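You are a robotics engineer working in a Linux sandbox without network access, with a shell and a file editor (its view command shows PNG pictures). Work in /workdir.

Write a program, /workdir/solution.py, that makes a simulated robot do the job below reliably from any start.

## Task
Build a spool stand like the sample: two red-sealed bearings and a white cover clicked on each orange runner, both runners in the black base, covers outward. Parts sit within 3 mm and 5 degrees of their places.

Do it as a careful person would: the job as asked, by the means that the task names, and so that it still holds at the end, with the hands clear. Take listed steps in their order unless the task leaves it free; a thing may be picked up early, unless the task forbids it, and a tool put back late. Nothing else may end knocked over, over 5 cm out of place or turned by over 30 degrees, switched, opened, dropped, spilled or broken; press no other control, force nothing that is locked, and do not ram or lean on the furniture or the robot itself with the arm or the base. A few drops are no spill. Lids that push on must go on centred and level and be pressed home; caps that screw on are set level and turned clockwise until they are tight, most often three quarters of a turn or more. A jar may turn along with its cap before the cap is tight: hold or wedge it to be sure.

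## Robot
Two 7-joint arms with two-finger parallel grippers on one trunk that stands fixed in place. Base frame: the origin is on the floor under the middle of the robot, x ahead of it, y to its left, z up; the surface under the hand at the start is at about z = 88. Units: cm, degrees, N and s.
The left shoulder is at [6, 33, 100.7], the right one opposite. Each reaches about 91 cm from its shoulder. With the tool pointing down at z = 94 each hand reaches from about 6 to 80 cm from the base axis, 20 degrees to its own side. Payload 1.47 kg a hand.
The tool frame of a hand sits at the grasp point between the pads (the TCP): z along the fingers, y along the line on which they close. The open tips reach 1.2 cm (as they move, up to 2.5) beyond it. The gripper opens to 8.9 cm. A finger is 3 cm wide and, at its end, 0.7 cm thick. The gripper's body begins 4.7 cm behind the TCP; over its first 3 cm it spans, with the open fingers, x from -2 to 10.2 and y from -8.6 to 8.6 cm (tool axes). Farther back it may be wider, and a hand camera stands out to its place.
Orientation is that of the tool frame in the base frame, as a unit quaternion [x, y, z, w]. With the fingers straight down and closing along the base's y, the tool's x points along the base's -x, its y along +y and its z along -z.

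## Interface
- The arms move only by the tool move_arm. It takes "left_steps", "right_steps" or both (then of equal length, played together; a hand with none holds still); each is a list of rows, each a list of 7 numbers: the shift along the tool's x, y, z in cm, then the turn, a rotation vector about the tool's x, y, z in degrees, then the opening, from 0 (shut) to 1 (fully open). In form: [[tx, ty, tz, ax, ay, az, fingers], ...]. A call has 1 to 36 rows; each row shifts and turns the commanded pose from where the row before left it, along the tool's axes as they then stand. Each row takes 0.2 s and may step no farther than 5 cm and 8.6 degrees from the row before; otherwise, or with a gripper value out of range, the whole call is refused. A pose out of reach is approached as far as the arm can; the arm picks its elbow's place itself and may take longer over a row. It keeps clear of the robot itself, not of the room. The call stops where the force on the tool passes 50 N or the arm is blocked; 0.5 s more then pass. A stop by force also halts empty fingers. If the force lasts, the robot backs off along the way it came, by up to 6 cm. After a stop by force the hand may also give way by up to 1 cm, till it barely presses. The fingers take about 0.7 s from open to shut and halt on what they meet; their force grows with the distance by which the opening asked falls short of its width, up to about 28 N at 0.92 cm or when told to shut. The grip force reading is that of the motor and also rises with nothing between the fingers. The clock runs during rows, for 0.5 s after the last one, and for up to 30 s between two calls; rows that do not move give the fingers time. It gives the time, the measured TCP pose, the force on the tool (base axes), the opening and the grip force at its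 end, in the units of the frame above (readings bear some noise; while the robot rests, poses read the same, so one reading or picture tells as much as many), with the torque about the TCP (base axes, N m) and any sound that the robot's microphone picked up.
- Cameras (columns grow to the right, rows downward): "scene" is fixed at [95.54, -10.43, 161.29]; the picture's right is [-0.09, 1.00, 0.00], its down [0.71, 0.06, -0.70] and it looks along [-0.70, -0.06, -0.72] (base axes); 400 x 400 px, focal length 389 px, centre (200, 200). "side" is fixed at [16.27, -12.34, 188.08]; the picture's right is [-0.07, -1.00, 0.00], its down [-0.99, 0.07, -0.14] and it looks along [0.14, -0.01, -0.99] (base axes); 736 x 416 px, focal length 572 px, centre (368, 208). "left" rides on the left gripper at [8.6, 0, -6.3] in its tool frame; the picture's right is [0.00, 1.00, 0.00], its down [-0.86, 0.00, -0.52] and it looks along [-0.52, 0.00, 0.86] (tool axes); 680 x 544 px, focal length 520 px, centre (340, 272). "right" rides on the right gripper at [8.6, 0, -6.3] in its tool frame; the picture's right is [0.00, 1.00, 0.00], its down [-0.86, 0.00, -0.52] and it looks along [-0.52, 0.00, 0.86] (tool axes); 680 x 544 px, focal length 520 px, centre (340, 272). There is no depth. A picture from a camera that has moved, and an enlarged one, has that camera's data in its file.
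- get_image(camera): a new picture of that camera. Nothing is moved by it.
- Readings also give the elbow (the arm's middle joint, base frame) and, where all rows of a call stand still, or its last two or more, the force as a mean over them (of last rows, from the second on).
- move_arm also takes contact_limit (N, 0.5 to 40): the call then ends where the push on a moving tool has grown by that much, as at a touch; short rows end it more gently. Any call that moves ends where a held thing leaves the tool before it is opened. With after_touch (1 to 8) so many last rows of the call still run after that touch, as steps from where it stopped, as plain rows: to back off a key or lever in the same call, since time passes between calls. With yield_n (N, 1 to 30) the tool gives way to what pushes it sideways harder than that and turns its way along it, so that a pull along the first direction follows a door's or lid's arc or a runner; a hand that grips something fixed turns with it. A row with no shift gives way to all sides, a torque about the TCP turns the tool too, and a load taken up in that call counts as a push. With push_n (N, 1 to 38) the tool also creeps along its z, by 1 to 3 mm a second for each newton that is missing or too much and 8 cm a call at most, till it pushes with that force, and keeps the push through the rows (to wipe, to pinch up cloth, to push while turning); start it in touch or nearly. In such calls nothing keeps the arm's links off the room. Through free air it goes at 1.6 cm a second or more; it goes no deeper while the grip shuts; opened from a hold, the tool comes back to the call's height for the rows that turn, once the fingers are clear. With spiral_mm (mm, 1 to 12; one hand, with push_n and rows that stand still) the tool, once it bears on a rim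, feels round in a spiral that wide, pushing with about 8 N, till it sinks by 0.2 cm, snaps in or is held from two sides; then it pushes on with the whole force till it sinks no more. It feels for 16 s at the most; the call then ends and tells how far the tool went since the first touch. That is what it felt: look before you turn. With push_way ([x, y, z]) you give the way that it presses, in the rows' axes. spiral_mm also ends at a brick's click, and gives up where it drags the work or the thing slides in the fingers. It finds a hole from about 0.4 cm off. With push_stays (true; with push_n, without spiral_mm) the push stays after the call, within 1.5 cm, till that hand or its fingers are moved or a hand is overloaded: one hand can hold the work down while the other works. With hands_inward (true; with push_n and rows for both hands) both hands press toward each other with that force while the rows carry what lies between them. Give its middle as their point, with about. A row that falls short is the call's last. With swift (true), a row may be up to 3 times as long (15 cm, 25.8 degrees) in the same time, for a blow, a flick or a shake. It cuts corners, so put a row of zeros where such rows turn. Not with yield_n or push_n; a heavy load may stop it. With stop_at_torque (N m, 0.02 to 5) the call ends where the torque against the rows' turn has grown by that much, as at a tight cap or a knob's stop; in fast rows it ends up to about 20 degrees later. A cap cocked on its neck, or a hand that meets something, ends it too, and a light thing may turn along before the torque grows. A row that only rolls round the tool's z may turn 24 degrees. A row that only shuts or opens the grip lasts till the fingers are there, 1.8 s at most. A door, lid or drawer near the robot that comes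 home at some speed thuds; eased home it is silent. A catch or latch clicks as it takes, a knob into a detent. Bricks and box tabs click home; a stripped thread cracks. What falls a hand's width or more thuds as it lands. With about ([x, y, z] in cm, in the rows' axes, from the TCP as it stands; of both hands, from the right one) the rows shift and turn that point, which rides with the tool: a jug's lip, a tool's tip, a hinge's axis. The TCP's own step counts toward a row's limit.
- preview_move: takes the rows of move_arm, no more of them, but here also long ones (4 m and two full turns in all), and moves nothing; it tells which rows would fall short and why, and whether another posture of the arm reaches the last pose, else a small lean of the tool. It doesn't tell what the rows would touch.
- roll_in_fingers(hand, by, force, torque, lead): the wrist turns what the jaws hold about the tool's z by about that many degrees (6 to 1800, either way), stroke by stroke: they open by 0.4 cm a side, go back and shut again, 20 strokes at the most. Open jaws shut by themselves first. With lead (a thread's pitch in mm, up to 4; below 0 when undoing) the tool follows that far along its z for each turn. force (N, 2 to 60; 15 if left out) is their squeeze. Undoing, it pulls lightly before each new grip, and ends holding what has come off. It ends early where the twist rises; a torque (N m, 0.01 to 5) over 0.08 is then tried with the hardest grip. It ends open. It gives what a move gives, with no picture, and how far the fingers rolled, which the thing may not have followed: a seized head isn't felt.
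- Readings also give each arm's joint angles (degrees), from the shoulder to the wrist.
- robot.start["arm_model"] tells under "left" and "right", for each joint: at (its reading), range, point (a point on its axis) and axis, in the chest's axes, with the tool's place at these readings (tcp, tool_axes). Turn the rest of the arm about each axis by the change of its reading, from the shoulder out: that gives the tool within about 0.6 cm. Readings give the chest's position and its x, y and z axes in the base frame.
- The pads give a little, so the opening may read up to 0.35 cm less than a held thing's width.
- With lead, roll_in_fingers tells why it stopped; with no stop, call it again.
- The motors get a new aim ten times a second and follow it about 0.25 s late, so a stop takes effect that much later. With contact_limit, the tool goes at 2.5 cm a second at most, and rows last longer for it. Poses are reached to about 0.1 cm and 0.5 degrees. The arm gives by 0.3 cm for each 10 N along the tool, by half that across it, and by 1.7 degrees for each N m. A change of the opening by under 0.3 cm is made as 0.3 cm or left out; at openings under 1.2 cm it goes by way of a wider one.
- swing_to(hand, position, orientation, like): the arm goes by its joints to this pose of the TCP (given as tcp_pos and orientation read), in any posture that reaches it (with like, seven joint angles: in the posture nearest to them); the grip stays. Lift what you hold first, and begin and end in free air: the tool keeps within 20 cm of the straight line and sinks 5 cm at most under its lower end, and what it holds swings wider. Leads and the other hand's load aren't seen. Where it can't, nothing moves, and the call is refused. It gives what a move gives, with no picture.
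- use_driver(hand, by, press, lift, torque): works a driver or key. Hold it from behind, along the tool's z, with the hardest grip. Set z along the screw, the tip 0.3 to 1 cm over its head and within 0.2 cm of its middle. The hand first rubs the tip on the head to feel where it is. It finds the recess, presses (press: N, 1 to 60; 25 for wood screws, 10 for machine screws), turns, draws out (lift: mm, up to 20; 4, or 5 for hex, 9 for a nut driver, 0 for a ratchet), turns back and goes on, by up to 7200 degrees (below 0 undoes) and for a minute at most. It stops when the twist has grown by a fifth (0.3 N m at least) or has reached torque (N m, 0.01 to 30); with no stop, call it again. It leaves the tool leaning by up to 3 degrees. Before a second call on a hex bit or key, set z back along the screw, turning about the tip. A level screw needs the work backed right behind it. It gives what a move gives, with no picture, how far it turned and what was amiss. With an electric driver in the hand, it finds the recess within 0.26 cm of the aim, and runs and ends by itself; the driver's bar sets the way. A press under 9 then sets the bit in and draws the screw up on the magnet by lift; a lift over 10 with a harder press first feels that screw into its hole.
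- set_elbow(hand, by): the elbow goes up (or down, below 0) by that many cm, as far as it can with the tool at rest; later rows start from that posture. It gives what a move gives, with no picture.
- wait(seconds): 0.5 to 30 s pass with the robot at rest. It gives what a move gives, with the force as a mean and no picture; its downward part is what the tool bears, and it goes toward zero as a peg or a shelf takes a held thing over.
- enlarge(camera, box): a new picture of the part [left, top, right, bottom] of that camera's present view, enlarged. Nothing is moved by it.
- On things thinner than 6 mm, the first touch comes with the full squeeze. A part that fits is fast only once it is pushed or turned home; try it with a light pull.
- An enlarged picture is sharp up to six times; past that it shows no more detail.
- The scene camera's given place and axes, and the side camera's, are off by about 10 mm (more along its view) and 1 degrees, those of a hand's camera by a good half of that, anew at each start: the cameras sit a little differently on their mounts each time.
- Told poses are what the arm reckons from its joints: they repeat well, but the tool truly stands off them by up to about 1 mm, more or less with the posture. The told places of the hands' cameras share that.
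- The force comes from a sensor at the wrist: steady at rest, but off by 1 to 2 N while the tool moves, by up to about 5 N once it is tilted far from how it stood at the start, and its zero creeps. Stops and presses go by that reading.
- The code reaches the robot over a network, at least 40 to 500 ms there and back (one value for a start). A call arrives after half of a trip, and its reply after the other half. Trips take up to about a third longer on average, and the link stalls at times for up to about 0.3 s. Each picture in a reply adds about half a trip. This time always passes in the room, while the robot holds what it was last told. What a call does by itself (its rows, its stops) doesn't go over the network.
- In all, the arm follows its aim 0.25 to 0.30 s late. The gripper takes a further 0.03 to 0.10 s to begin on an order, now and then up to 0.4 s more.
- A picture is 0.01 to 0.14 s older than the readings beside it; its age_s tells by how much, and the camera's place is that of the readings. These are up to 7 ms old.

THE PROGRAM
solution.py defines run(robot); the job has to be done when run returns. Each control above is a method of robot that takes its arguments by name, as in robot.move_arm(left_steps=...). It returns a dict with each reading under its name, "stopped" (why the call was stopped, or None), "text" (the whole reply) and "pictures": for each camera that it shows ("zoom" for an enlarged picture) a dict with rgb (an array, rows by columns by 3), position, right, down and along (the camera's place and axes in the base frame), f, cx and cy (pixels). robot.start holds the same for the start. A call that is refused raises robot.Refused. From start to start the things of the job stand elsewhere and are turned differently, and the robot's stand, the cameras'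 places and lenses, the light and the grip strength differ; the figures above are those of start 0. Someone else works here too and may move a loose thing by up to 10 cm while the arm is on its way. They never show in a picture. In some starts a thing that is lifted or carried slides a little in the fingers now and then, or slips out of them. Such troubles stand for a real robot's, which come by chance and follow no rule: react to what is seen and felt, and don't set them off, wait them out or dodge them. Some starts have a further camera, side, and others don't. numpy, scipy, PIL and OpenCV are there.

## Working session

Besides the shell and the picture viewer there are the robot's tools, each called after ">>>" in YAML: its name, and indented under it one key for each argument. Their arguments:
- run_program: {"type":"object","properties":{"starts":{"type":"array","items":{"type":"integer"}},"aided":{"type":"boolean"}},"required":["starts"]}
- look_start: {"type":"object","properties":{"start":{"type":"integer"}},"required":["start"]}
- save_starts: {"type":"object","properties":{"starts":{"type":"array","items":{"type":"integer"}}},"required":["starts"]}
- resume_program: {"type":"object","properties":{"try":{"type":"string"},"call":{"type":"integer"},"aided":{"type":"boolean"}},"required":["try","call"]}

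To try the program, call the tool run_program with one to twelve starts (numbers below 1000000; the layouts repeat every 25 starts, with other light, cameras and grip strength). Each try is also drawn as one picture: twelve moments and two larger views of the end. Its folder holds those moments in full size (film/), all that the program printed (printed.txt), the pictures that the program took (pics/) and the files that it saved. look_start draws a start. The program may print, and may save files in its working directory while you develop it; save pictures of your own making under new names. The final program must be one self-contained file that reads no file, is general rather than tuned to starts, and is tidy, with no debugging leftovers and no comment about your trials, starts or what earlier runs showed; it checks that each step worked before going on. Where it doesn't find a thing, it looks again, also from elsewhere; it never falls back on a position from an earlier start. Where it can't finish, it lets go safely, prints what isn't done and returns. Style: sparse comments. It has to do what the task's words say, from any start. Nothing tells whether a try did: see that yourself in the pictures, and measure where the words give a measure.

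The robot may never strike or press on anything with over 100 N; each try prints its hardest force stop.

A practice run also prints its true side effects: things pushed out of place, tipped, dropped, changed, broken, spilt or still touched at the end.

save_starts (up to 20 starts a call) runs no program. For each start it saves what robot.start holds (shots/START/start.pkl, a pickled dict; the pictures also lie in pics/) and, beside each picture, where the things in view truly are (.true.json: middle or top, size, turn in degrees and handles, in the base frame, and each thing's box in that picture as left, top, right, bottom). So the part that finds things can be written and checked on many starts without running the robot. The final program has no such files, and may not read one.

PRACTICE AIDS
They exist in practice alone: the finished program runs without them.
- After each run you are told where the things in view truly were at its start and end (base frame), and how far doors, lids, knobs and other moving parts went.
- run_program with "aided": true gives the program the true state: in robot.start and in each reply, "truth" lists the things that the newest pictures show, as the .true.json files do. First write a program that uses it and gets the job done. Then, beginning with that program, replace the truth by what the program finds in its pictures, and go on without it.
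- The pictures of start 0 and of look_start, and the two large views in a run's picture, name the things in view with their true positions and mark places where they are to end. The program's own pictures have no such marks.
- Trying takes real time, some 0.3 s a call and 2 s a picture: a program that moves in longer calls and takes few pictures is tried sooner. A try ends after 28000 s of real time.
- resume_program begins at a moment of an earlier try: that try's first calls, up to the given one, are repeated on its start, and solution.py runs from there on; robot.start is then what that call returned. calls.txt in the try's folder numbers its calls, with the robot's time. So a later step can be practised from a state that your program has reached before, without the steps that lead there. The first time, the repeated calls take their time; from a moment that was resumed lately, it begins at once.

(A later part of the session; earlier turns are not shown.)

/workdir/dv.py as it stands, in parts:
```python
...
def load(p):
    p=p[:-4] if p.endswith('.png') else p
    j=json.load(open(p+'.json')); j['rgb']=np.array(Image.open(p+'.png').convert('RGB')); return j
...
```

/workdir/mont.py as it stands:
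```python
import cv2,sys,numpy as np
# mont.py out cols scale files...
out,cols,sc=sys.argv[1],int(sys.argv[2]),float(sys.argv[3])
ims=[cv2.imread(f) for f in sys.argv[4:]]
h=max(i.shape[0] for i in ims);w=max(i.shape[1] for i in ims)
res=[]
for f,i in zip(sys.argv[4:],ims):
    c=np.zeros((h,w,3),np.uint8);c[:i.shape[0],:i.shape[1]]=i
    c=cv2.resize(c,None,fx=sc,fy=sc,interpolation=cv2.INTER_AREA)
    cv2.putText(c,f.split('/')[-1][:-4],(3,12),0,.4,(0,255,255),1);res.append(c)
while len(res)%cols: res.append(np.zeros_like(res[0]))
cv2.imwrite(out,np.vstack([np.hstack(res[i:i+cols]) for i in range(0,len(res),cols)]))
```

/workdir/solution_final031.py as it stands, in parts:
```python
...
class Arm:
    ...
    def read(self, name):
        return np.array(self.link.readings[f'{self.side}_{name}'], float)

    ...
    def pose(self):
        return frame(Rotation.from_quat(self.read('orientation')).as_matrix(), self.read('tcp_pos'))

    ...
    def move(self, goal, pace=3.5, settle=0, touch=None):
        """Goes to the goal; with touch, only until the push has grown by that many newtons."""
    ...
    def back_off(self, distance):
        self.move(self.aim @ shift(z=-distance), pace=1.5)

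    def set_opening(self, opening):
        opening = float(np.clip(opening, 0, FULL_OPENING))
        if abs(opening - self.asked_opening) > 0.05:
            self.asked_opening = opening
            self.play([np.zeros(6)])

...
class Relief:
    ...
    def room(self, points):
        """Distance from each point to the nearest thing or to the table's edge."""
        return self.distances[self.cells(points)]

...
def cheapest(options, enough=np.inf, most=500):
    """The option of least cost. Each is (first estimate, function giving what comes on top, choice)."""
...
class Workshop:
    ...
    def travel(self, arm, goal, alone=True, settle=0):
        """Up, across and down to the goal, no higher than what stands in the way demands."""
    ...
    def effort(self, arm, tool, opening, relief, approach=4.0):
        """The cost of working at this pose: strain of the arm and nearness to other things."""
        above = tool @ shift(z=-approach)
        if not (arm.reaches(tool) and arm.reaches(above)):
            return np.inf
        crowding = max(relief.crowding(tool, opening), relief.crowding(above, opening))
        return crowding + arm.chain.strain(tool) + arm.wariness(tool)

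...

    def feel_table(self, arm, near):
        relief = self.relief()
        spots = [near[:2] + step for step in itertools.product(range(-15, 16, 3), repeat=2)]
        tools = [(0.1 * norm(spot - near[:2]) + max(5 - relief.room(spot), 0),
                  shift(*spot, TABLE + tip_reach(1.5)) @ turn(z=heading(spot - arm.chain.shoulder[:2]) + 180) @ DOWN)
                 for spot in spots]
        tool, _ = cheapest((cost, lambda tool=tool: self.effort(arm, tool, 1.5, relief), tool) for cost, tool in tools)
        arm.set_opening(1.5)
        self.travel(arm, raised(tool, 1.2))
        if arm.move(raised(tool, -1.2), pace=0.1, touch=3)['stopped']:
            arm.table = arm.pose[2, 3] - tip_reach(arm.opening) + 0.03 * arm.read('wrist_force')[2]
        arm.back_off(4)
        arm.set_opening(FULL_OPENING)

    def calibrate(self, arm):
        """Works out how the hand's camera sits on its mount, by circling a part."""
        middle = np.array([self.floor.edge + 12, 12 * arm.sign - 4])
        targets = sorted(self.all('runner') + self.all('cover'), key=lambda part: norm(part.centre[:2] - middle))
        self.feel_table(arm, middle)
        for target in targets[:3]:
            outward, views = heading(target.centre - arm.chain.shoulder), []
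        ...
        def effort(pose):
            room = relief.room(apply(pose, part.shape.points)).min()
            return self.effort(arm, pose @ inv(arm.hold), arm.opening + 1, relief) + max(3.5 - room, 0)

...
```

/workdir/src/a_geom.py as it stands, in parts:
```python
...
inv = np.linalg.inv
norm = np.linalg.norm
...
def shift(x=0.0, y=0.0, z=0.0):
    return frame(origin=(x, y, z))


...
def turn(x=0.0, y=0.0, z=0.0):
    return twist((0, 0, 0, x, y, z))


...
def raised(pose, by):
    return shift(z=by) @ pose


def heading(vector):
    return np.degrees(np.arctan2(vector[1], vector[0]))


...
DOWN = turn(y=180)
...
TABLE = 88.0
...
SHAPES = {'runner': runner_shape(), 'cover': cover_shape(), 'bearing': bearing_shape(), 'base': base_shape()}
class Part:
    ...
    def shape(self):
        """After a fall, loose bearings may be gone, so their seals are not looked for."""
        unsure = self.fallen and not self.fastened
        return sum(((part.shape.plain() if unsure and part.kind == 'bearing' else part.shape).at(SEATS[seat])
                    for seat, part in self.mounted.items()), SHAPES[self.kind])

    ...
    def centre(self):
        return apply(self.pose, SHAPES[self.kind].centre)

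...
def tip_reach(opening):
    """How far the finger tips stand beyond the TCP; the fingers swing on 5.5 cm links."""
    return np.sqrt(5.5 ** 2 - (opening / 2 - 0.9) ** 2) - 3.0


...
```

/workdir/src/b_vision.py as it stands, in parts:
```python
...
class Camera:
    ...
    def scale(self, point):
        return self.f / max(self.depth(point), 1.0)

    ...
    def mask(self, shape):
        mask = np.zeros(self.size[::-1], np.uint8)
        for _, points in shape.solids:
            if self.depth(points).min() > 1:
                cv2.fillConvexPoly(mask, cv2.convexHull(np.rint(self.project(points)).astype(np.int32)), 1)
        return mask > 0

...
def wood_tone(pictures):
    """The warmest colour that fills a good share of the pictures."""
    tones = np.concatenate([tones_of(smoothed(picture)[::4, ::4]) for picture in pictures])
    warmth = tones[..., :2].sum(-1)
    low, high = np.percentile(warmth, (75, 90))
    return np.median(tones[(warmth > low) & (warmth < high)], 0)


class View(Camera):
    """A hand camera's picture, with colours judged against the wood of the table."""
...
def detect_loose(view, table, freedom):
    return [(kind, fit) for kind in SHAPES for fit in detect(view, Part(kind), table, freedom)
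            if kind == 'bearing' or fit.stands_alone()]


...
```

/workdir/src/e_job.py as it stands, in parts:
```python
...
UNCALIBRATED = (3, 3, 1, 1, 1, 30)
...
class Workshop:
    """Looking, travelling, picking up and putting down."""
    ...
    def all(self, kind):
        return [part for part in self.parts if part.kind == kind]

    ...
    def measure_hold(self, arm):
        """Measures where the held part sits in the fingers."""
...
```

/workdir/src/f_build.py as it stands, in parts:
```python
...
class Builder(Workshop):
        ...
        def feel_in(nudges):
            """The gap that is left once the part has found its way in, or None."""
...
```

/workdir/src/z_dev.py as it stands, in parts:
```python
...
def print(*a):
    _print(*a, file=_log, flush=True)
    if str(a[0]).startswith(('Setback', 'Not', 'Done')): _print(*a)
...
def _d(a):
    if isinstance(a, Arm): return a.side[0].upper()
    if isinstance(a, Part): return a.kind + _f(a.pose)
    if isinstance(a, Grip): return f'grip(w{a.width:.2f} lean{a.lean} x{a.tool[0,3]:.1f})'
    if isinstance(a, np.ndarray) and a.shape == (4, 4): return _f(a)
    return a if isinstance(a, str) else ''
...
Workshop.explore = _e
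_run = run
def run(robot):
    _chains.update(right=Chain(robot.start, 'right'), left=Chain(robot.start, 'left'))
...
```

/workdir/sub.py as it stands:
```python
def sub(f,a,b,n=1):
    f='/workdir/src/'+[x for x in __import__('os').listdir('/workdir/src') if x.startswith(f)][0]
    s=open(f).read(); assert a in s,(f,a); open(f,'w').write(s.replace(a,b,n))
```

View /workdir/runs/031_start6003/film.png

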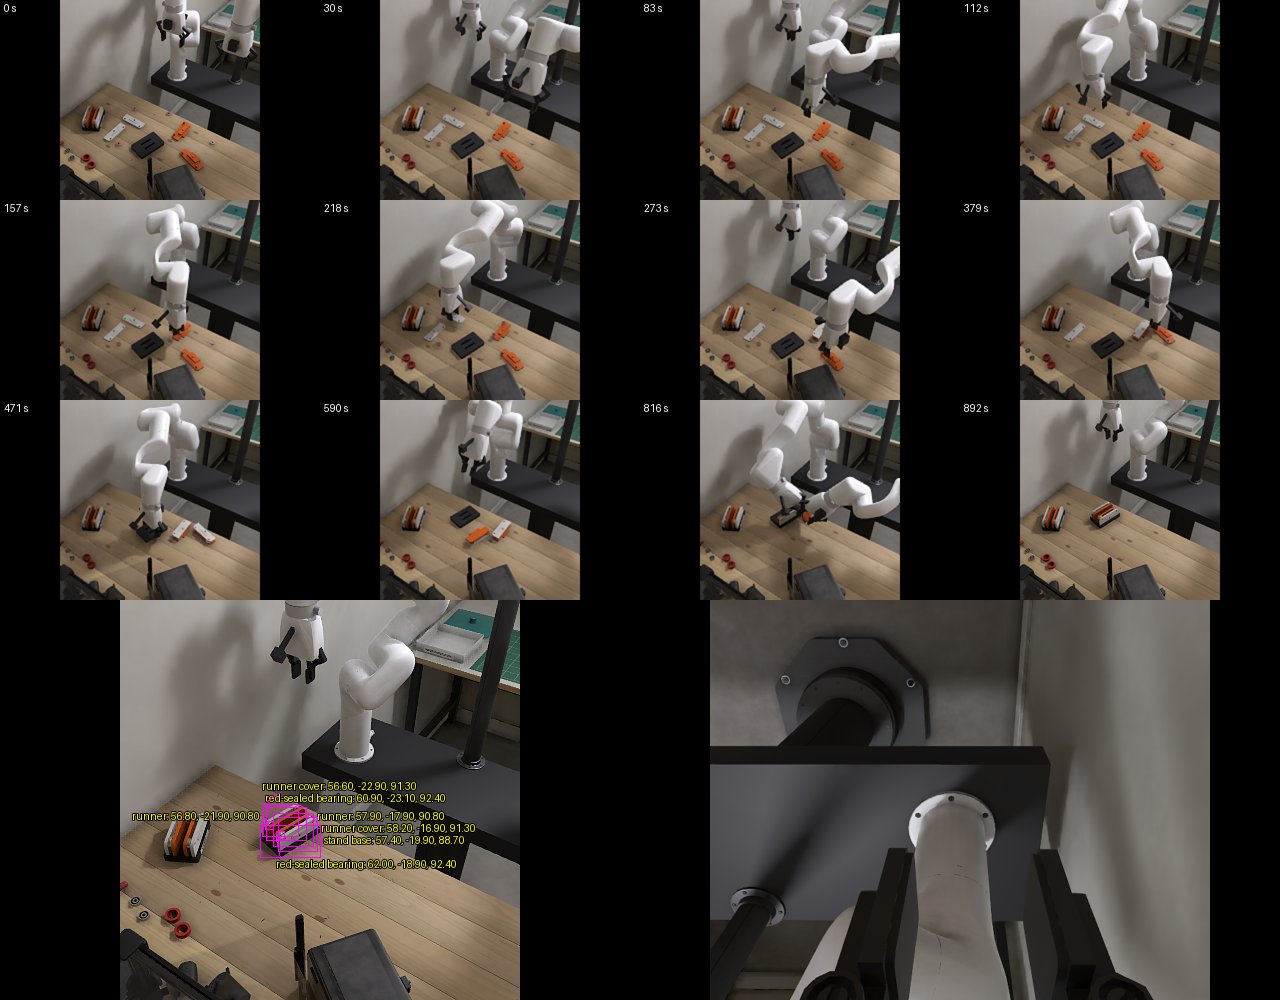

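```bash
cd /workdir && head -22 src/a_geom.py && python3 - <<'E'
from sub import sub
sub('e', '''    def feel_table(self, arm, near):
        relief = self.relief()
        spots = [near[:2] + step for step in itertools.product(range(-15, 16, 3), repeat=2)]
        tools = [(0.1 * norm(spot - near[:2]) + max(5 - relief.room(spot), 0),
                  shift(*spot, TABLE + tip_reach(1.5)) @ turn(z=heading(spot - arm.chain.shoulder[:2]) + 180) @ DOWN)
                 for spot in spots]
        tool, _ = cheapest((cost, lambda tool=tool: self.effort(arm, tool, 1.5, relief), tool) for cost, tool in tools)
        arm.set_opening(1.5)
        self.travel(arm, raised(tool, 1.2))
        if arm.move(raised(tool, -1.2), pace=0.1, touch=3)['stopped']:
            arm.table = arm.pose[2, 3] - tip_reach(arm.opening) + 0.03 * arm.read('wrist_force')[2]
        arm.back_off(4)
        arm.set_opening(FULL_OPENING)
''', '''    def feel_table(self, arm, near):
        """An early touch may be on a part that has just been moved there, so it is repeated elsewhere."""
        relief, heights = self.relief(), []
        spots = [near[:2] + step for step in itertools.product(range(-15, 16, 3), repeat=2)]
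        tools = [(0.1 * norm(spot - near[:2]) + max(5 - relief.room(spot), 0),
                  shift(*spot, TABLE + tip_reach(1.5)) @ turn(z=heading(spot - arm.chain.shoulder[:2]) + 180) @ DOWN)
                 for spot in spots]
        options = [(cost, functools.partial(self.effort, arm, tool, 1.5, relief), tool) for cost, tool in tools]
        arm.set_opening(1.5)
        while len(heights) < 3 and min(heights, default=np.inf) > TABLE + 0.3:
            tool, _ = cheapest(options)
            options = [option for option in options if norm((option[2] - tool)[:2, 3]) > 8]
            with contextlib.suppress(Hindered):
                self.travel(arm, raised(tool, 1.2))
                arm.move(raised(tool, -1.2), pace=0.1, touch=3)
            heights.append(arm.pose[2, 3] - tip_reach(arm.opening) + 0.03 * arm.read('wrist_force')[2])
            arm.back_off(4)
        arm.table = min(heights)
        arm.set_opening(FULL_OPENING)
''')
E
grep -n "contextlib\|^class Hindered\|^class Trouble" -A1 src/[a-f]*.py | head -20
```

```text
"""Builds a spool stand: bearings and a cover on each runner, both runners upright in the base.

Units are cm, degrees and N. Poses are 4 x 4 matrices in the robot's base frame.
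"""
import contextlib
import copy
import functools
import itertools

import cv2
import numpy as np
from scipy import ndimage
from scipy.optimize import least_squares
from scipy.spatial import ConvexHull
from scipy.spatial.distance import cdist
from scipy.spatial.transform import Rotation

inv = np.linalg.inv
norm = np.linalg.norm


class Trouble(Exception):
src/a_geom.py:5:import contextlib
src/a_geom.py-6-import copy
--
src/a_geom.py:22:class Trouble(Exception):
src/a_geom.py-23-    """A step did not work."""
--
src/a_geom.py:26:class Hindered(Trouble):
src/a_geom.py-27-    """A hand could not do as it was told."""
--
src/e_job.py:186:            with contextlib.suppress(Hindered):
src/e_job.py-187-                self.travel(arm, raised(tool, 1.2))
--
src/e_job.py:418:            with contextlib.suppress(Trouble):
src/e_job.py-419-                arm.check_load()
--
src/e_job.py:427:        with contextlib.suppress(Trouble):
src/e_job.py-428-            if arm.load:
--
src/e_job.py:430:        with contextlib.suppress(Trouble):
src/e_job.py-431-            if arm.load:
```

```bash
cd /workdir/runs/031_start6003 && awk '$2>500 && $4!="move_arm"' calls.txt | tr '\n' ';'; echo; ls pics/*.png | tail -42 | xargs -n1 basename | tr '\n' ' '; python3 /workdir/mont.py /workdir/v/m.png 6 0.36 $(ls pics/*.png | tail -36)
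```

```text
250 507.1 s get_image;253 512.5 s get_image;256 518.7 s get_image;257 519.7 s get_image;265 539.5 s get_image;266 540.7 s get_image;268 544.4 s get_image;275 557.5 s get_image;277 563.1 s get_image;279 566.2 s get_image;281 573.7 s get_image;283 579.2 s get_image;285 590.2 s get_image;287 596.1 s get_image;289 601.8 s get_image;291 607.6 s get_image;293 615.9 s get_image;295 622.9 s swing_to;297 624.9 s get_image;300 630.5 s get_image;302 636.3 s get_image;304 641.2 s get_image;306 645.9 s get_image;308 652.1 s get_image;310 657.7 s get_image;312 662.0 s get_image;314 676.6 s get_image;316 680.0 s get_image;317 682.3 s swing_to;319 684.7 s get_image;322 696.4 s swing_to;325 701.7 s get_image;331 715.3 s get_image;334 720.0 s get_image;337 726.4 s get_image;338 727.6 s get_image;346 747.1 s get_image;347 748.2 s get_image;349 751.0 s get_image;356 763.4 s get_image;360 774.9 s get_image;366 788.6 s get_image;369 796.0 s get_image;372 801.9 s get_image;373 803.1 s get_image;379 821.2 s swing_to;382 829.5 s get_image;383 845.4 s get_image;385 848.0 s get_image;392 860.7 s get_image;393 882.8 s swing_to;395 889.6 s swing_to;
305_right.png 306_right.png 308_right.png 316_right.png 318_right.png 320_right.png 322_right.png 324_right.png 327_right.png 329_right.png 331_right.png 333_right.png 335_right.png 340_right.png 343_right.png 345_right.png 347_right.png 349_right.png 351_right.png 354_right.png 356_right.png 358_right.png 360_right.png 363_right.png 370_left.png 376_left.png 379_left.png 382_left.png 383_right.png 392_right.png 393_right.png 395_right.png 402_right.png 407_left.png 413_left.png 416_left.png 419_left.png 420_right.png 430_right.png 431_right.png 433_right.png 441_right.png 
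```

View /workdir/v/m.png

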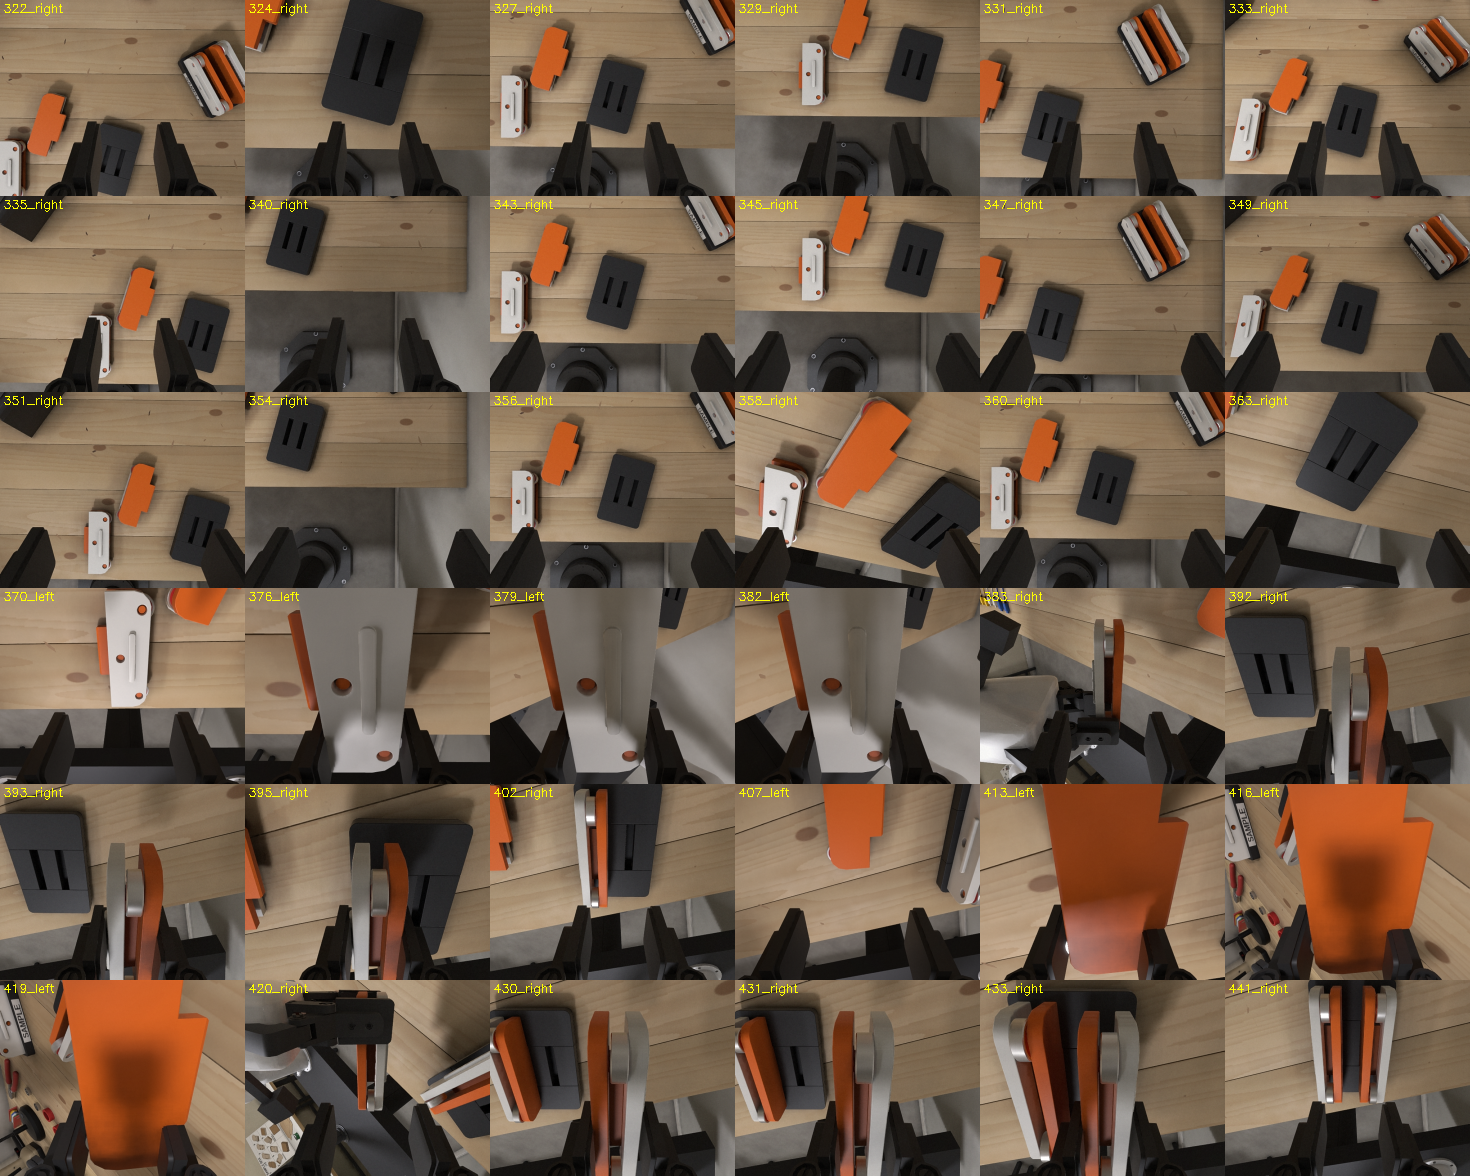

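```bash
cd /workdir/runs/031_start6003 && awk '$2>500 && $2<570' calls.txt | tr '\n' ';' | sed 's/move_arm/m/g'; python3 /workdir/mont.py /workdir/v/m.png 3 0.72 $(ls pics/*.png | tail -46 | head -9); ls film
```

```text
248 505.5 s m;249 506.9 s m;250 507.1 s get_image;251 508.9 s m;252 512.3 s m;253 512.5 s get_image;254 514.6 s m;255 518.5 s m;256 518.7 s get_image;257 519.7 s get_image;258 521.1 s m;259 524.1 s m;260 529.9 s m;261 531.0 s m;262 533.0 s m;263 536.1 s m;264 539.2 s m;265 539.5 s get_image;266 540.7 s get_image;267 544.1 s m;268 544.4 s get_image;269 546.4 s m;270 549.8 s m;271 552.4 s m;272 553.6 s m;273 554.8 s m;274 557.2 s m;275 557.5 s get_image;276 562.9 s m;277 563.1 s get_image;278 566.0 s m;279 566.2 s get_image;00_0s.png
01_30s.png
02_83s.png
03_112s.png
04_157s.png
05_218s.png
06_273s.png
07_379s.png
08_471s.png
09_590s.png
10_816s.png
11_892s.png
```

View /workdir/v/m.png

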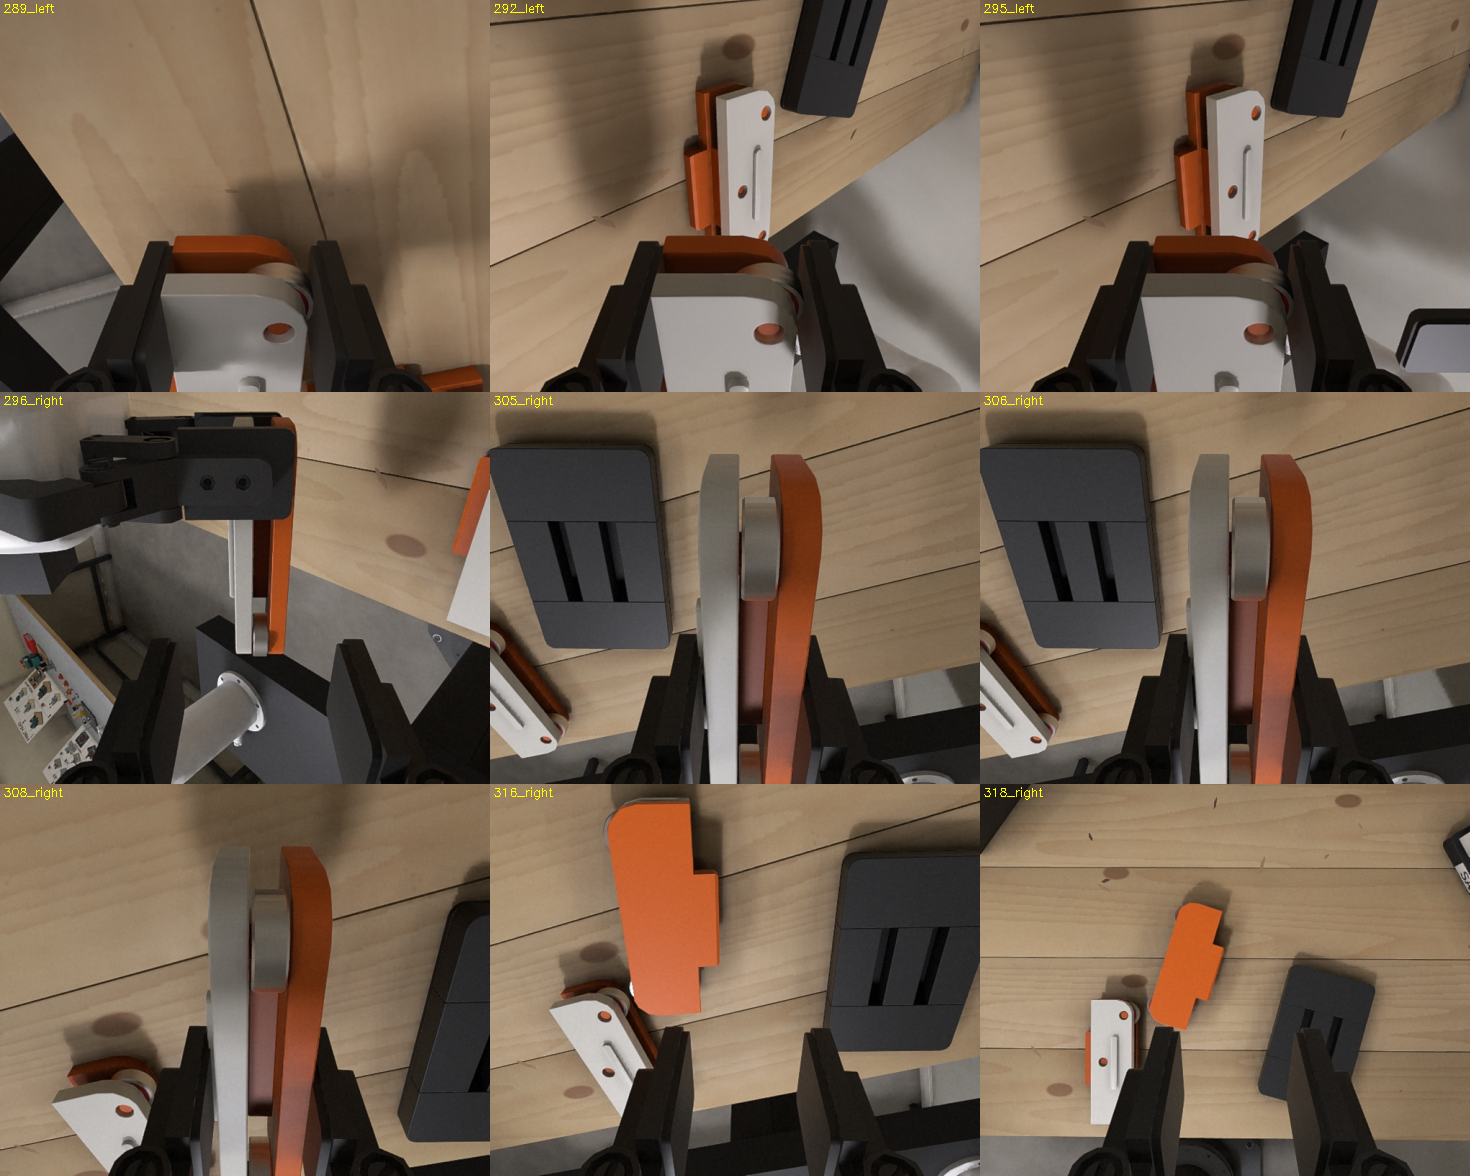

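```bash
cd /workdir && sed -n 108,205p src/f_build.py; sed -n 275,331p src/f_build.py; sed -n '/def measure_hold/,/def pick/p' src/e_job.py
```

```text
                return
        self.slide_free(items[0])

    # -- mounting

    def attach(self, holder, seat, item):
        self.parts.remove(item)
        holder.mounted[seat], item.lost = item, False

    def detach(self, holder, seat):
        item = holder.mounted.pop(seat)
        item.pose = holder.pose @ SEATS[seat]
        item.lost = item.fallen = True
        self.parts.append(item)

    def sits(self, view, holder, seat, item):
        """Whether the picture shows the item on this seat; None where the seat is out of sight."""
        around = Part(holder.kind)
        around.mounted = {name: other for name, other in holder.mounted.items() if name != seat}
        view, place, shape = view.behind([around.shape.at(holder.pose)]), holder.pose @ SEATS[seat], item.shape
        for search in (0.1, 0.25):
            fit = Fit(view, shape, place, item.limited(SEATED), search=search)
            off = inv(place) @ fit.pose
            if fit.score > 0.45 and norm(apply(off, shape.centre) - shape.centre) < 0.3 and norm(rotvec(off)) < 5:
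                return True
        return False if view.share_seen(shape, place) > 0.6 else None

    def confirm(self, arm, holder, seat):
        item = holder.mounted[seat]
        for _ in range(2):
            view = self.inspect(arm, arm.aim, holder)
            if view and self.sits(view, holder, seat, item):
                return
        self.detach(holder, seat)
        raise Trouble(f'a {item.kind} does not sit where it should')

    def aim_at(self, arm, holder, tool):
        """Measures the holder for the hand's pose `tool` in its frame, following it if it has moved."""
        for _ in range(3):
            view = self.inspect(arm, holder.pose @ tool, holder)
            if view:
                break
            if self.effort(arm, holder.pose @ tool, arm.opening + 0.8, self.relief(holder, arm.load)) > BLOCKED:
                raise Trouble(f'the {holder.kind} has moved out of reach')
        else:
            raise Trouble(f'the {holder.kind} cannot be made out')
        self.check_bearings(view, holder)

    def check_bearings(self, view, holder):
        for seat, item in list(holder.mounted.items()):
            if item.kind == 'bearing' and self.sits(view, holder, seat, item) is False:
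                self.detach(holder, seat)
                raise Trouble('a bearing has left its axle')

    def mount(self, arm, holder, seat, spin=0):
        """Lowers the held part onto its seat, and lets go once it is down."""
        part, place = arm.load, SEATS[seat] @ turn(z=spin)
        engagement = ENGAGEMENT[part.kind]

        def tool(above, nudge=(0, 0)):
            return raised(holder.pose @ shift(*nudge) @ place, above) @ inv(arm.hold)

        def feel_in(nudges):
            """The gap that is left once the part has found its way in, or None."""
            for nudge in nudges:
                arm.move_exactly(tool(engagement + 0.2, nudge))
                arm.move(tool(-0.5, nudge), pace=0.15, touch=8)
                gap = (arm.pose - tool(0))[2, 3]
                if self.link.snapped or -0.3 < gap < engagement - 0.27:
                    return gap
                arm.move(raised(arm.aim, 0.5))
                if abs(gap - engagement) > 0.35:
                    break
            return None

        self.link.snapped = False
        for nudges in NUDGES + NUDGES[:1]:
            self.aim_at(arm, holder, place @ inv(arm.hold))
            self.measure_hold(arm)
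            try:
                self.travel(arm, tool(engagement + 0.9), settle=2)
            except Hindered:
                arm.move(self.lifted(arm, arm.aim, arm.aim[2, 3] + 3))
                continue
            self.measure_hold(arm)
            gap = feel_in(nudges)
            if gap is not None:
                break
            arm.move(raised(arm.aim, 2))
        else:
            arm.fail(tool(0), f'cannot get the {part.kind} onto its seat')
        if part.kind == 'runner' or gap > 0.2:
            arm.move(raised(arm.aim, -1.2), pace=0.15, touch=14)
        arm.release(0.7)
        self.attach(holder, seat, part)
        arm.move(self.lifted(arm, arm.aim, arm.aim[2, 3] + 4.5))
        self.confirm(arm, holder, seat)

        return cheapest(options, BLOCKED, 120)

    def hand_over(self, giver, taker, meeting, grip, width):
        part = giver.load
        self.measure_hold(giver)
        self.travel(giver, meeting @ inv(giver.hold), settle=2)
        self.measure_hold(giver)
        taker.set_opening(width + 2.0)
        self.travel(taker, part.pose @ grip @ shift(z=-8), alone=False, settle=2)
        try:
            giver.check_load()
            self.measure_hold(giver)
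            fit = best_fit(self.view(taker), part.shape, [part.pose], (0.3, 0.3, 0.3, 0.5, 0.5, 0.5), search=0.5)
            tool = (fit.pose if fit.score > 0.5 else part.pose) @ grip
            taker.move(tool @ shift(z=-4.5))
            taker.approach(tool, settle=1)
            taker.take(part, inv(grip), width)
        except Trouble:
            taker.back_off(8)
            raise
        giver.release(1.6)
        giver.back_off(8)
        self.park(giver)
        taker.check_load()

    def free_ends(self, part, arm):
        """Carries the part to where this hand can take it by either end."""
        ends = end_grips(part)

        def suits(pose, relief):
            efforts = [self.effort(arm, pose @ grip.tool, grip.opening, relief) for grip in ends]
            return max(min(efforts[0::2]), min(efforts[1::2]), min(efforts[:2]), min(efforts[2:]))

        if not self.relocate(part, [arm], suits):
            self.slide_free(part)

    def stand_up(self, runner):
        """Passes a finished runner to the hand that sets it upright into the base."""
        base, taker = self.base, self.taker
        giver = self.other(taker)
        if self.base_effort(base.pose, self.relief(base)) > 2 * EXTRA_CARRY:
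            return self.place_base()
        options = []
        for grip, slot, flip in itertools.product(end_grips(runner), empty_seats(base), (0, 180)):
            edge = edge_grip(-0.7 * np.sign(grip.tool[0, 3]), flip)
            cost = (self.effort(giver, runner.pose @ grip.tool, grip.opening, self.relief(runner))
                    + self.effort(taker, base.pose @ SEATS[slot] @ edge, 3.4, self.relief(runner, base)))
            meeting, more = self.best_meeting(runner, giver, grip, edge) if cost < BLOCKED else (None, 0)
            if meeting is not None:
                options.append((cost + more, grip, slot, edge, meeting))
        if not options:
            return self.free_ends(runner, giver)
        _, grip, slot, edge, meeting = min(options, key=lambda option: option[0])
        self.pick(giver, runner, grip)
        self.hand_over(giver, taker, meeting, edge, THICKNESS)
        self.mount(taker, base, slot)

    def measure_hold(self, arm):
        """Measures where the held part sits in the fingers."""
        part = arm.load
        small = part.kind == 'bearing'
        tool = arm.pose
        guess = tool @ arm.hold
        view = self.view(arm, self.box_around(arm, part.centre) if small else None, of_load=True)
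        freedom = part.limited(LOOSELY_IN_HAND if part.fallen else IN_HAND)
        fit = max((best_fit(view, part.shape, [guess], freedom, tool[:3, :3], search)
                   for search in (0.15 if small else 0.4, 0)), key=Fit.merit)
        if fit.score < 0.7:
            slides = [shift(x, 0, z) for x in (-0.8, -0.4, 0, 0.4, 0.8) for z in (0, 0.4)] + [turn(x=-8), turn(x=8)]
            wider = best_fit(view, part.shape, [tool @ slide @ arm.hold for slide in slides],
                             2 * part.limited(LOOSELY_IN_HAND), tool[:3, :3], 0.25 if small else 0.8)
            fit = wider if wider.merit() > 1.1 * fit.merit() else fit
        if fit.score < 0.45:
            raise Trouble(f'the {part.kind} cannot be made out in the fingers')
        arm.hold, part.pose = inv(tool) @ fit.pose, fit.pose

    # -- picking up and putting down

    def pick(self, arm, part, grip):
```

```bash
cd /workdir && sed -n 1,216p src/b_vision.py; sed -n 1,28p src/f_build.py
```

```text
# ---------------------------------------------------------------- seeing

ON_TABLE = (3, 3, 0.1, 0, 0, 30)
FLUSH = (3, 3, 0.02, 0, 0, 30)
ANYHOW = (3, 3, 1.5, 10, 10, 30)


def ramp(values, zero, one):
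    return np.clip((values - zero) / (one - zero), 0, 1)


def told_pose(picture):
    axes = np.column_stack([picture[key] for key in ('right', 'down', 'along')])
    return frame(Rotation.from_matrix(axes).as_matrix(), picture['position'])


class Camera:
    """The lens of a picture, set at a pose, with the things that may stand in its view."""

    def __init__(self, picture, pose, blockers):
        self.pose, self.blockers = pose, blockers
        self.f, self.middle = picture['f'], np.array([picture['cx'], picture['cy']]) - 0.5
        self.size = np.array(np.shape(picture['rgb'])[1::-1])

    def project(self, points, camera=None):
        local = apply(inv(self.pose if camera is None else camera), points)
        return self.middle + self.f * local[..., :2] / np.maximum(local[..., 2:], 0.5)

    def depth(self, points):
        return apply(inv(self.pose), points)[..., 2]

    def on_plane(self, pixels, z):
        rays = np.c_[(pixels - self.middle) / self.f, np.ones(len(pixels))] @ self.pose[:3, :3].T
        return self.pose[:3, 3] + rays * (z - self.pose[2, 3]) / np.minimum(rays[:, 2:], -0.05)

    def scale(self, point):
        return self.f / max(self.depth(point), 1.0)

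    def inside(self, pixels, margin=0):
        return np.all((pixels >= margin) & (pixels <= self.size - 1 - margin), -1)

    def mask(self, shape):
        mask = np.zeros(self.size[::-1], np.uint8)
        for _, points in shape.solids:
            if self.depth(points).min() > 1:
                cv2.fillConvexPoly(mask, cv2.convexHull(np.rint(self.project(points)).astype(np.int32)), 1)
        return mask > 0

    def first_hits(self, solids, pixels):
        """For each pixel's ray, the depth and the colour of the nearest solid."""
        rays = np.c_[(pixels - self.middle) / self.f, np.ones(len(pixels))]
        depth, colours = np.full(len(pixels), np.inf), np.full(len(pixels), '', 'U6')
        to_camera = inv(self.pose)
        for colour, points in solids:
            faces = ConvexHull(apply(to_camera, points)).equations
            slope = rays @ faces[:, :3].T
            cut = -faces[:, 3] / np.where(abs(slope) < 1e-9, 1e-9, slope)
            enter, leave = np.where(slope < 0, cut, 0).max(1), np.where(slope >= 0, cut, np.inf).min(1)
            hit = (enter < leave) & (enter < depth)
            depth[hit], colours[hit] = enter[hit], colour
        return depth, colours

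    def share_seen(self, shape, pose):
        """How much of the shape lies in the picture and behind nothing."""
        grid = np.array(list(itertools.product(np.linspace(0.04, 0.96, 7), np.linspace(0.1, 0.9, 4), (0.2, 0.9))))
        points = apply(pose, shape.points.min(0) + grid * np.ptp(shape.points, axis=0))
        pixels = self.project(points)
        free = self.first_hits(self.blockers.solids, pixels)[0] > self.depth(points) - 0.5
        return np.mean(self.inside(pixels, 12) & free)


def smoothed(picture):
    return cv2.GaussianBlur(np.asarray(picture['rgb'], np.float32), (0, 0), 0.8) + 6


def tones_of(rgb):
    """Red against green, green against blue, and brightness, all as logarithms."""
    return np.log(rgb) @ np.float32([[1, 0, 0], [-1, 1, 1], [0, -1, 0]])


def wood_tone(pictures):
    """The warmest colour that fills a good share of the pictures."""
    tones = np.concatenate([tones_of(smoothed(picture)[::4, ::4]) for picture in pictures])
    warmth = tones[..., :2].sum(-1)
    low, high = np.percentile(warmth, (75, 90))
    return np.median(tones[(warmth > low) & (warmth < high)], 0)


class View(Camera):
    """A hand camera's picture, with colours judged against the wood of the table."""

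    def __init__(self, picture, correction, blockers, wood):
        self.picture, self.told = picture, told_pose(picture)
        super().__init__(picture, self.told @ correction, blockers)
        rgb = smoothed(picture)
        tones, (red, green, blue) = tones_of(rgb), cv2.split(rgb)
        woody = np.all(abs(tones - wood)[..., :2] < (0.11, 0.12), -1)
        self.wood = np.median(tones[woody][::7], 0) if woody.mean() > 0.12 else wood
        warm, yellow, light = cv2.split(tones - self.wood)
        grey = ramp(warm + yellow, -0.1, -0.26)
        self.likeness = {
            'orange': ramp(warm, 0.15, 0.35) * ramp(yellow, -0.02, 0.1),
            'red': np.maximum(ramp(warm - yellow, 0.15, 0.33) * ramp(yellow, 0.08, -0.02),
                              ramp(warm - yellow / 2, 0.55, 0.7)),
            'white': grey * ramp(light, -1.25, -0.95),
            'black': np.maximum(grey * ramp(light, 0.0, -0.3), ramp(light, -0.6, -0.9)),
            'bright': grey * ramp(light, -0.45, -0.2),
            'wood': ramp(abs(warm - 0.03), 0.14, 0.08) * ramp(abs(yellow - 0.03), 0.18, 0.1) * (light > -1.1),
        }
        self.lit, self.channels = light > -0.65, np.log([red, green, blue])
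        # Linear mixes that vanish on the surroundings, so that shadows do not shift an edge.
        self.signal = {
            'orange': red - np.exp(self.wood[0]) * green,
            'red': red - green,
            'white': blue - 0.7 * np.exp(-self.wood[0] - self.wood[1]) * red,
            'black': -40 * np.log(red),
            'hole': -40 * np.log(green),
            'crease': 40 * np.log(red),
        }

    def behind(self, shapes):
        """The same view, with these shapes in its way as well."""
        view = copy.copy(self)
        view.blockers = sum(shapes, self.blockers)
        return view

    def sample(self, image, pixels):
        pixels = np.asarray(pixels, np.float32)
        grid = pixels.reshape(len(pixels), -1, 2)
        values = cv2.remap(image, grid, None, cv2.INTER_LINEAR, borderMode=cv2.BORDER_REPLICATE)
        return values.reshape(pixels.shape[:-1])


def along_curve(points, pixels, spacing):
    """Evenly spread points of a closed convex curve, and the outward normals of its picture."""
    sides = np.roll(pixels, -1, 0) - pixels
    lengths = norm(sides, axis=1) + 1e-9
    ends = np.cumsum(lengths)
    count = max(int(ends[-1] / spacing), 12)
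    places = (np.arange(count) + 0.5) * ends[-1] / count
    side = np.searchsorted(ends, places)
    rest = ((ends[side] - places) / lengths[side])[:, None]
    sense = np.sign(np.sum(pixels[:, 0] * sides[:, 1] - pixels[:, 1] * sides[:, 0]))
    normals = sense * sides[side, ::-1] * (1, -1) / lengths[side, None]
    return points[side] * rest + np.roll(points, -1, 0)[side] * (1 - rest), normals


def visible_edges(view, shape, pose, fine=True):
    """Points of the shape at which the picture should change colour: points, normals, colours."""
    placed = shape.at(pose)
    spacing = np.clip(0.12 * view.scale(placed.centre), 2.5, 8)
    curves = []
    for colour, points in placed.solids:
        if colour != 'steel':
            pixels = view.project(points)
            hull = cv2.convexHull(pixels.astype(np.float32), returnPoints=False)[:, 0]
            curves.append((*along_curve(points[hull], pixels[hull], spacing), colour))
    for colour, points, face, side in placed.marks:
        if (fine or colour == 'red') and angle_between(face, view.pose[:3, 3] - points[0]) < 68:
            points, normals = along_curve(points, view.project(points), 0.7 * spacing)
            curves.append((points, side * normals, colour))
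    if not curves:
        return np.zeros((0, 3)), np.zeros((0, 2)), np.zeros(0, 'U6')
    points, normals = (np.vstack([curve[i] for curve in curves]) for i in (0, 1))
    colours = np.concatenate([[colour] * len(spread) for spread, _, colour in curves])
    pixels = view.project(points)
    probes = np.vstack([pixels + reach * normals for reach in (-2, 1, 3, 7)])
    depth, behind = (a.reshape(4, -1) for a in view.first_hits(placed.solids + view.blockers.solids, probes))
    hidden = (depth < view.depth(points) - 0.3) & (behind != colours)
    blends = (behind[1:] == colours) | ((behind[1:] == 'steel') & (colours == 'white'))
    keep = view.inside(pixels, 5) & ~hidden[:3].any(0) & ~blends[:2].any(0)
    # A side face that shows only as a thin strip has two edges that cannot be told apart.
    crease, same = colours == 'crease', behind[1:] == behind[0]
    strip = crease & same[0] & ~same[2]
    beside = (cdist(pixels, pixels[strip]) < 8) & (normals @ normals[strip].T > 0.95)
    keep &= ~beside.any(1) & (~crease | same.all(0))
    return apply(inv(pose), points[keep]), normals[keep], colours[keep]


def find_edges(view, pixels, normals, colours, reach):
    """How far along each normal the picture's edge lies; NaN where there is none."""
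    steps = np.arange(-int(reach) - 6, int(reach) + 6.1, 0.5)
    lines, across = pixels[:, None] + steps[:, None] * normals[:, None], normals[:, None, ::-1] * (1.5, -1.5)
    offsets = np.full(len(pixels), np.nan)

    def fall(image, rows):
        signal = sum(view.sample(image, lines[rows] + k * across[rows]) for k in (-1, 0, 1)) / 3
        return -ndimage.gaussian_filter1d(signal, 1.5, axis=1, order=1)

    def note_peaks(rows, strength, allowed):
        peak = np.where(allowed, strength, -np.inf).argmax(1).clip(1, len(steps) - 2)
        before, top, after = (strength[np.arange(len(rows)), peak + k] for k in (-1, 0, 1))
        found = np.any(allowed, -1) & (top >= before) & (top >= after) & (top > 0.5)
        exact = steps[peak] + 0.25 * (after - before) / np.maximum(2 * top - before - after, 1e-6)
        offsets[rows[found]] = exact[found]

    for colour in set(colours):
        rows = np.flatnonzero(colours == colour)
        strength, allowed = fall(view.signal[colour], rows), abs(steps) <= min(reach, 5)
        if colour in view.likeness:
            likeness = view.sample(view.likeness[colour], lines[rows])
            change = ndimage.correlate1d(likeness, np.r_[np.ones(8), 0, -np.ones(8)] / 8, axis=1, mode='nearest')
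            score = change * (abs(steps) <= reach) * (1 - 0.3 * abs(steps) / reach)
            allowed = (abs(steps - steps[score.argmax(1), None]) <= 3) & (score.max(1, keepdims=True) > 0.25)
        note_peaks(rows, abs(strength) if colour == 'crease' else strength, allowed)
    # In shade or gloss a colour is lost; close to the expected place any clear edge will do.
    rows = np.flatnonzero(np.isnan(offsets) & (colours != 'red') & (colours != 'crease'))
    if reach < 6 and len(rows):
        note_peaks(rows, 30 * norm([fall(channel, rows) for channel in view.channels], axis=0), abs(steps) <= 3)
    return offsets


class Fit:
    """The pose at which a shape's edges match a picture.

    freedom gives the expected error of the guess along and about `axes`; 0 holds that part fixed.
ENGAGEMENT = {'bearing': PEG_TOP - BEARING_SEAT, 'cover': PEG_TOP - COVER_SEAT, 'runner': TONGUE}
SEATS_FOR = {'bearing': ('axle 1', 'axle 2'), 'cover': ('cover',), 'runner': ('slot 1', 'slot 2'), 'base': ()}
NUDGES = [[(0, 0), *circle((0, 0), radius, 8)[first::2]] for radius, first in ((0.13, 0), (0.2, 1), (0.25, 0))]
SEATED = (0.15, 0.15, 0.15, 1.5, 1.5, 1.5)
EXTRA_CARRY = 3.0
PATIENCE = 50


def seat_tools(seat):
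    """Poses of the hand, in the runner's frame, that bring a bearing or the cover to its seat."""
    if seat == 'cover':
        height = COVER_SEAT + FINGER_GAP + tip_reach(WIDTH)
        return [shift(0, WIDTH / 2, height) @ turn(z=flip) @ DOWN for flip in (0, 180)]
    above, side = raised(SEATS[seat], FINGER_GAP + tip_reach(2 * BEARING_RADIUS)), np.sign(SEATS[seat][0, 3])
    return [above @ turn(z=side * slant + flip) @ DOWN for slant in (22, 40) for flip in (0, 180)]


def empty_seats(holder):
    seats = SEATS_FOR['runner'] if holder.kind == 'base' else SEATS_FOR['bearing'] + SEATS_FOR['cover']
    return [seat for seat in seats if seat not in holder.mounted]


def joints_made(part):
    return part.fastened + sum(1 + joints_made(item) for item in part.mounted.values())


class Builder(Workshop):
    """The steps of the assembly."""
```

```bash
cd /workdir && python3 - <<'E'
from sub import sub
sub('b', '''    def sample(self, image, pixels):
''', '''    def share_bare(self, shape):
        """How much of the place in which the shape should show is bare table instead."""
        place = ndimage.distance_transform_edt(self.mask(shape)) > 0.4 * self.scale(shape.centre)
        place &= ~self.mask(self.blockers)
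        return np.sum(self.likeness['wood'][place] > 0.5) / (place.sum() + 1000)

    def sample(self, image, pixels):
''')
sub('e', '''        arm.hold, part.pose = inv(tool) @ fit.pose, fit.pose

''', '''        arm.hold, part.pose = inv(tool) @ fit.pose, fit.pose
        return view

''')
sub('f', '''            self.measure_hold(arm)
            gap = feel_in(nudges)
''', '''            moved_away = self.measure_hold(arm).share_bare(holder.shape.at(holder.pose)) > 0.15
            gap = None if moved_away else feel_in(nudges)
''')
s = open('src/z_dev.py').read()
s = s.replace('''_run = run
''', '''_bare = View.share_bare
def _b(self, shape):
    out = _bare(self, shape); print('    BARE', sys._getframe(1).f_locals['part'].kind, round(float(out), 3), getattr(self, 'n', '')); return out
View.share_bare = _b
_feel = Workshop.feel_table
def _ft(self, arm, near):
    parts = self.parts
    if 7000 <= _start < 8000:
        kind = ('bearing', 'runner', 'cover', 'base')[(_start + (arm.side == 'left')) % 4]
        part = min(self.all(kind), key=lambda p: norm(p.centre[:2] - near))
        if norm(part.centre[:2] - near) < 22:
            self.parts, near = [p for p in parts if p is not part], part.centre[:2]; print('FORCED feel on', _d(part))
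    _feel(self, arm, near); self.parts = parts
Workshop.feel_table = _ft
_run = run
''')
open('src/z_dev.py', 'w').write(s)
E
./build.sh && cat > t30.py <<'E'
import json, numpy as np
from PIL import Image
src = ''.join(open(f'src/{n}').read() for n in ('a_geom.py', 'b_vision.py', 'c_arm.py', 'd_table.py', 'e_job.py', 'f_build.py'))
exec(src)
def pic(d, n):
    p = json.load(open(f'runs/{d}/pics/{n}.json')); p['rgb'] = np.array(Image.open(f'runs/{d}/pics/{n}.png').convert('RGB')); return p
d = '031_start6003'
wood = wood_tone([pic(d, n) for n in ('318_right', '322_right')])
for n, at in (('305_right', None), ('308_right', 'old'), ('395_right', 'new'), ('433_right', 'new')):
    p = pic(d, n); v = View(p, np.eye(4), SHAPES['bearing'].at(shift(0, 0, 0)), wood)
    if at is None:
        fits = [f for k, f in detect_loose(v, 88, UNCALIBRATED) if k == 'base']; old = fits[0].pose; print(old[:3, 3]); continue
    pose = old if at == 'old' else shift(57.4, -19.9, 88) @ turn(z=-15)
    print(n, v.share_bare(SHAPES['base'].at(pose)))
E
python3 t30.py
```

```text
[ 63.38349704 -13.00181709  88.40486962]
308_right 0.6500918043732266
395_right 0.07801633532383054
433_right 0.06857960830242696
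```

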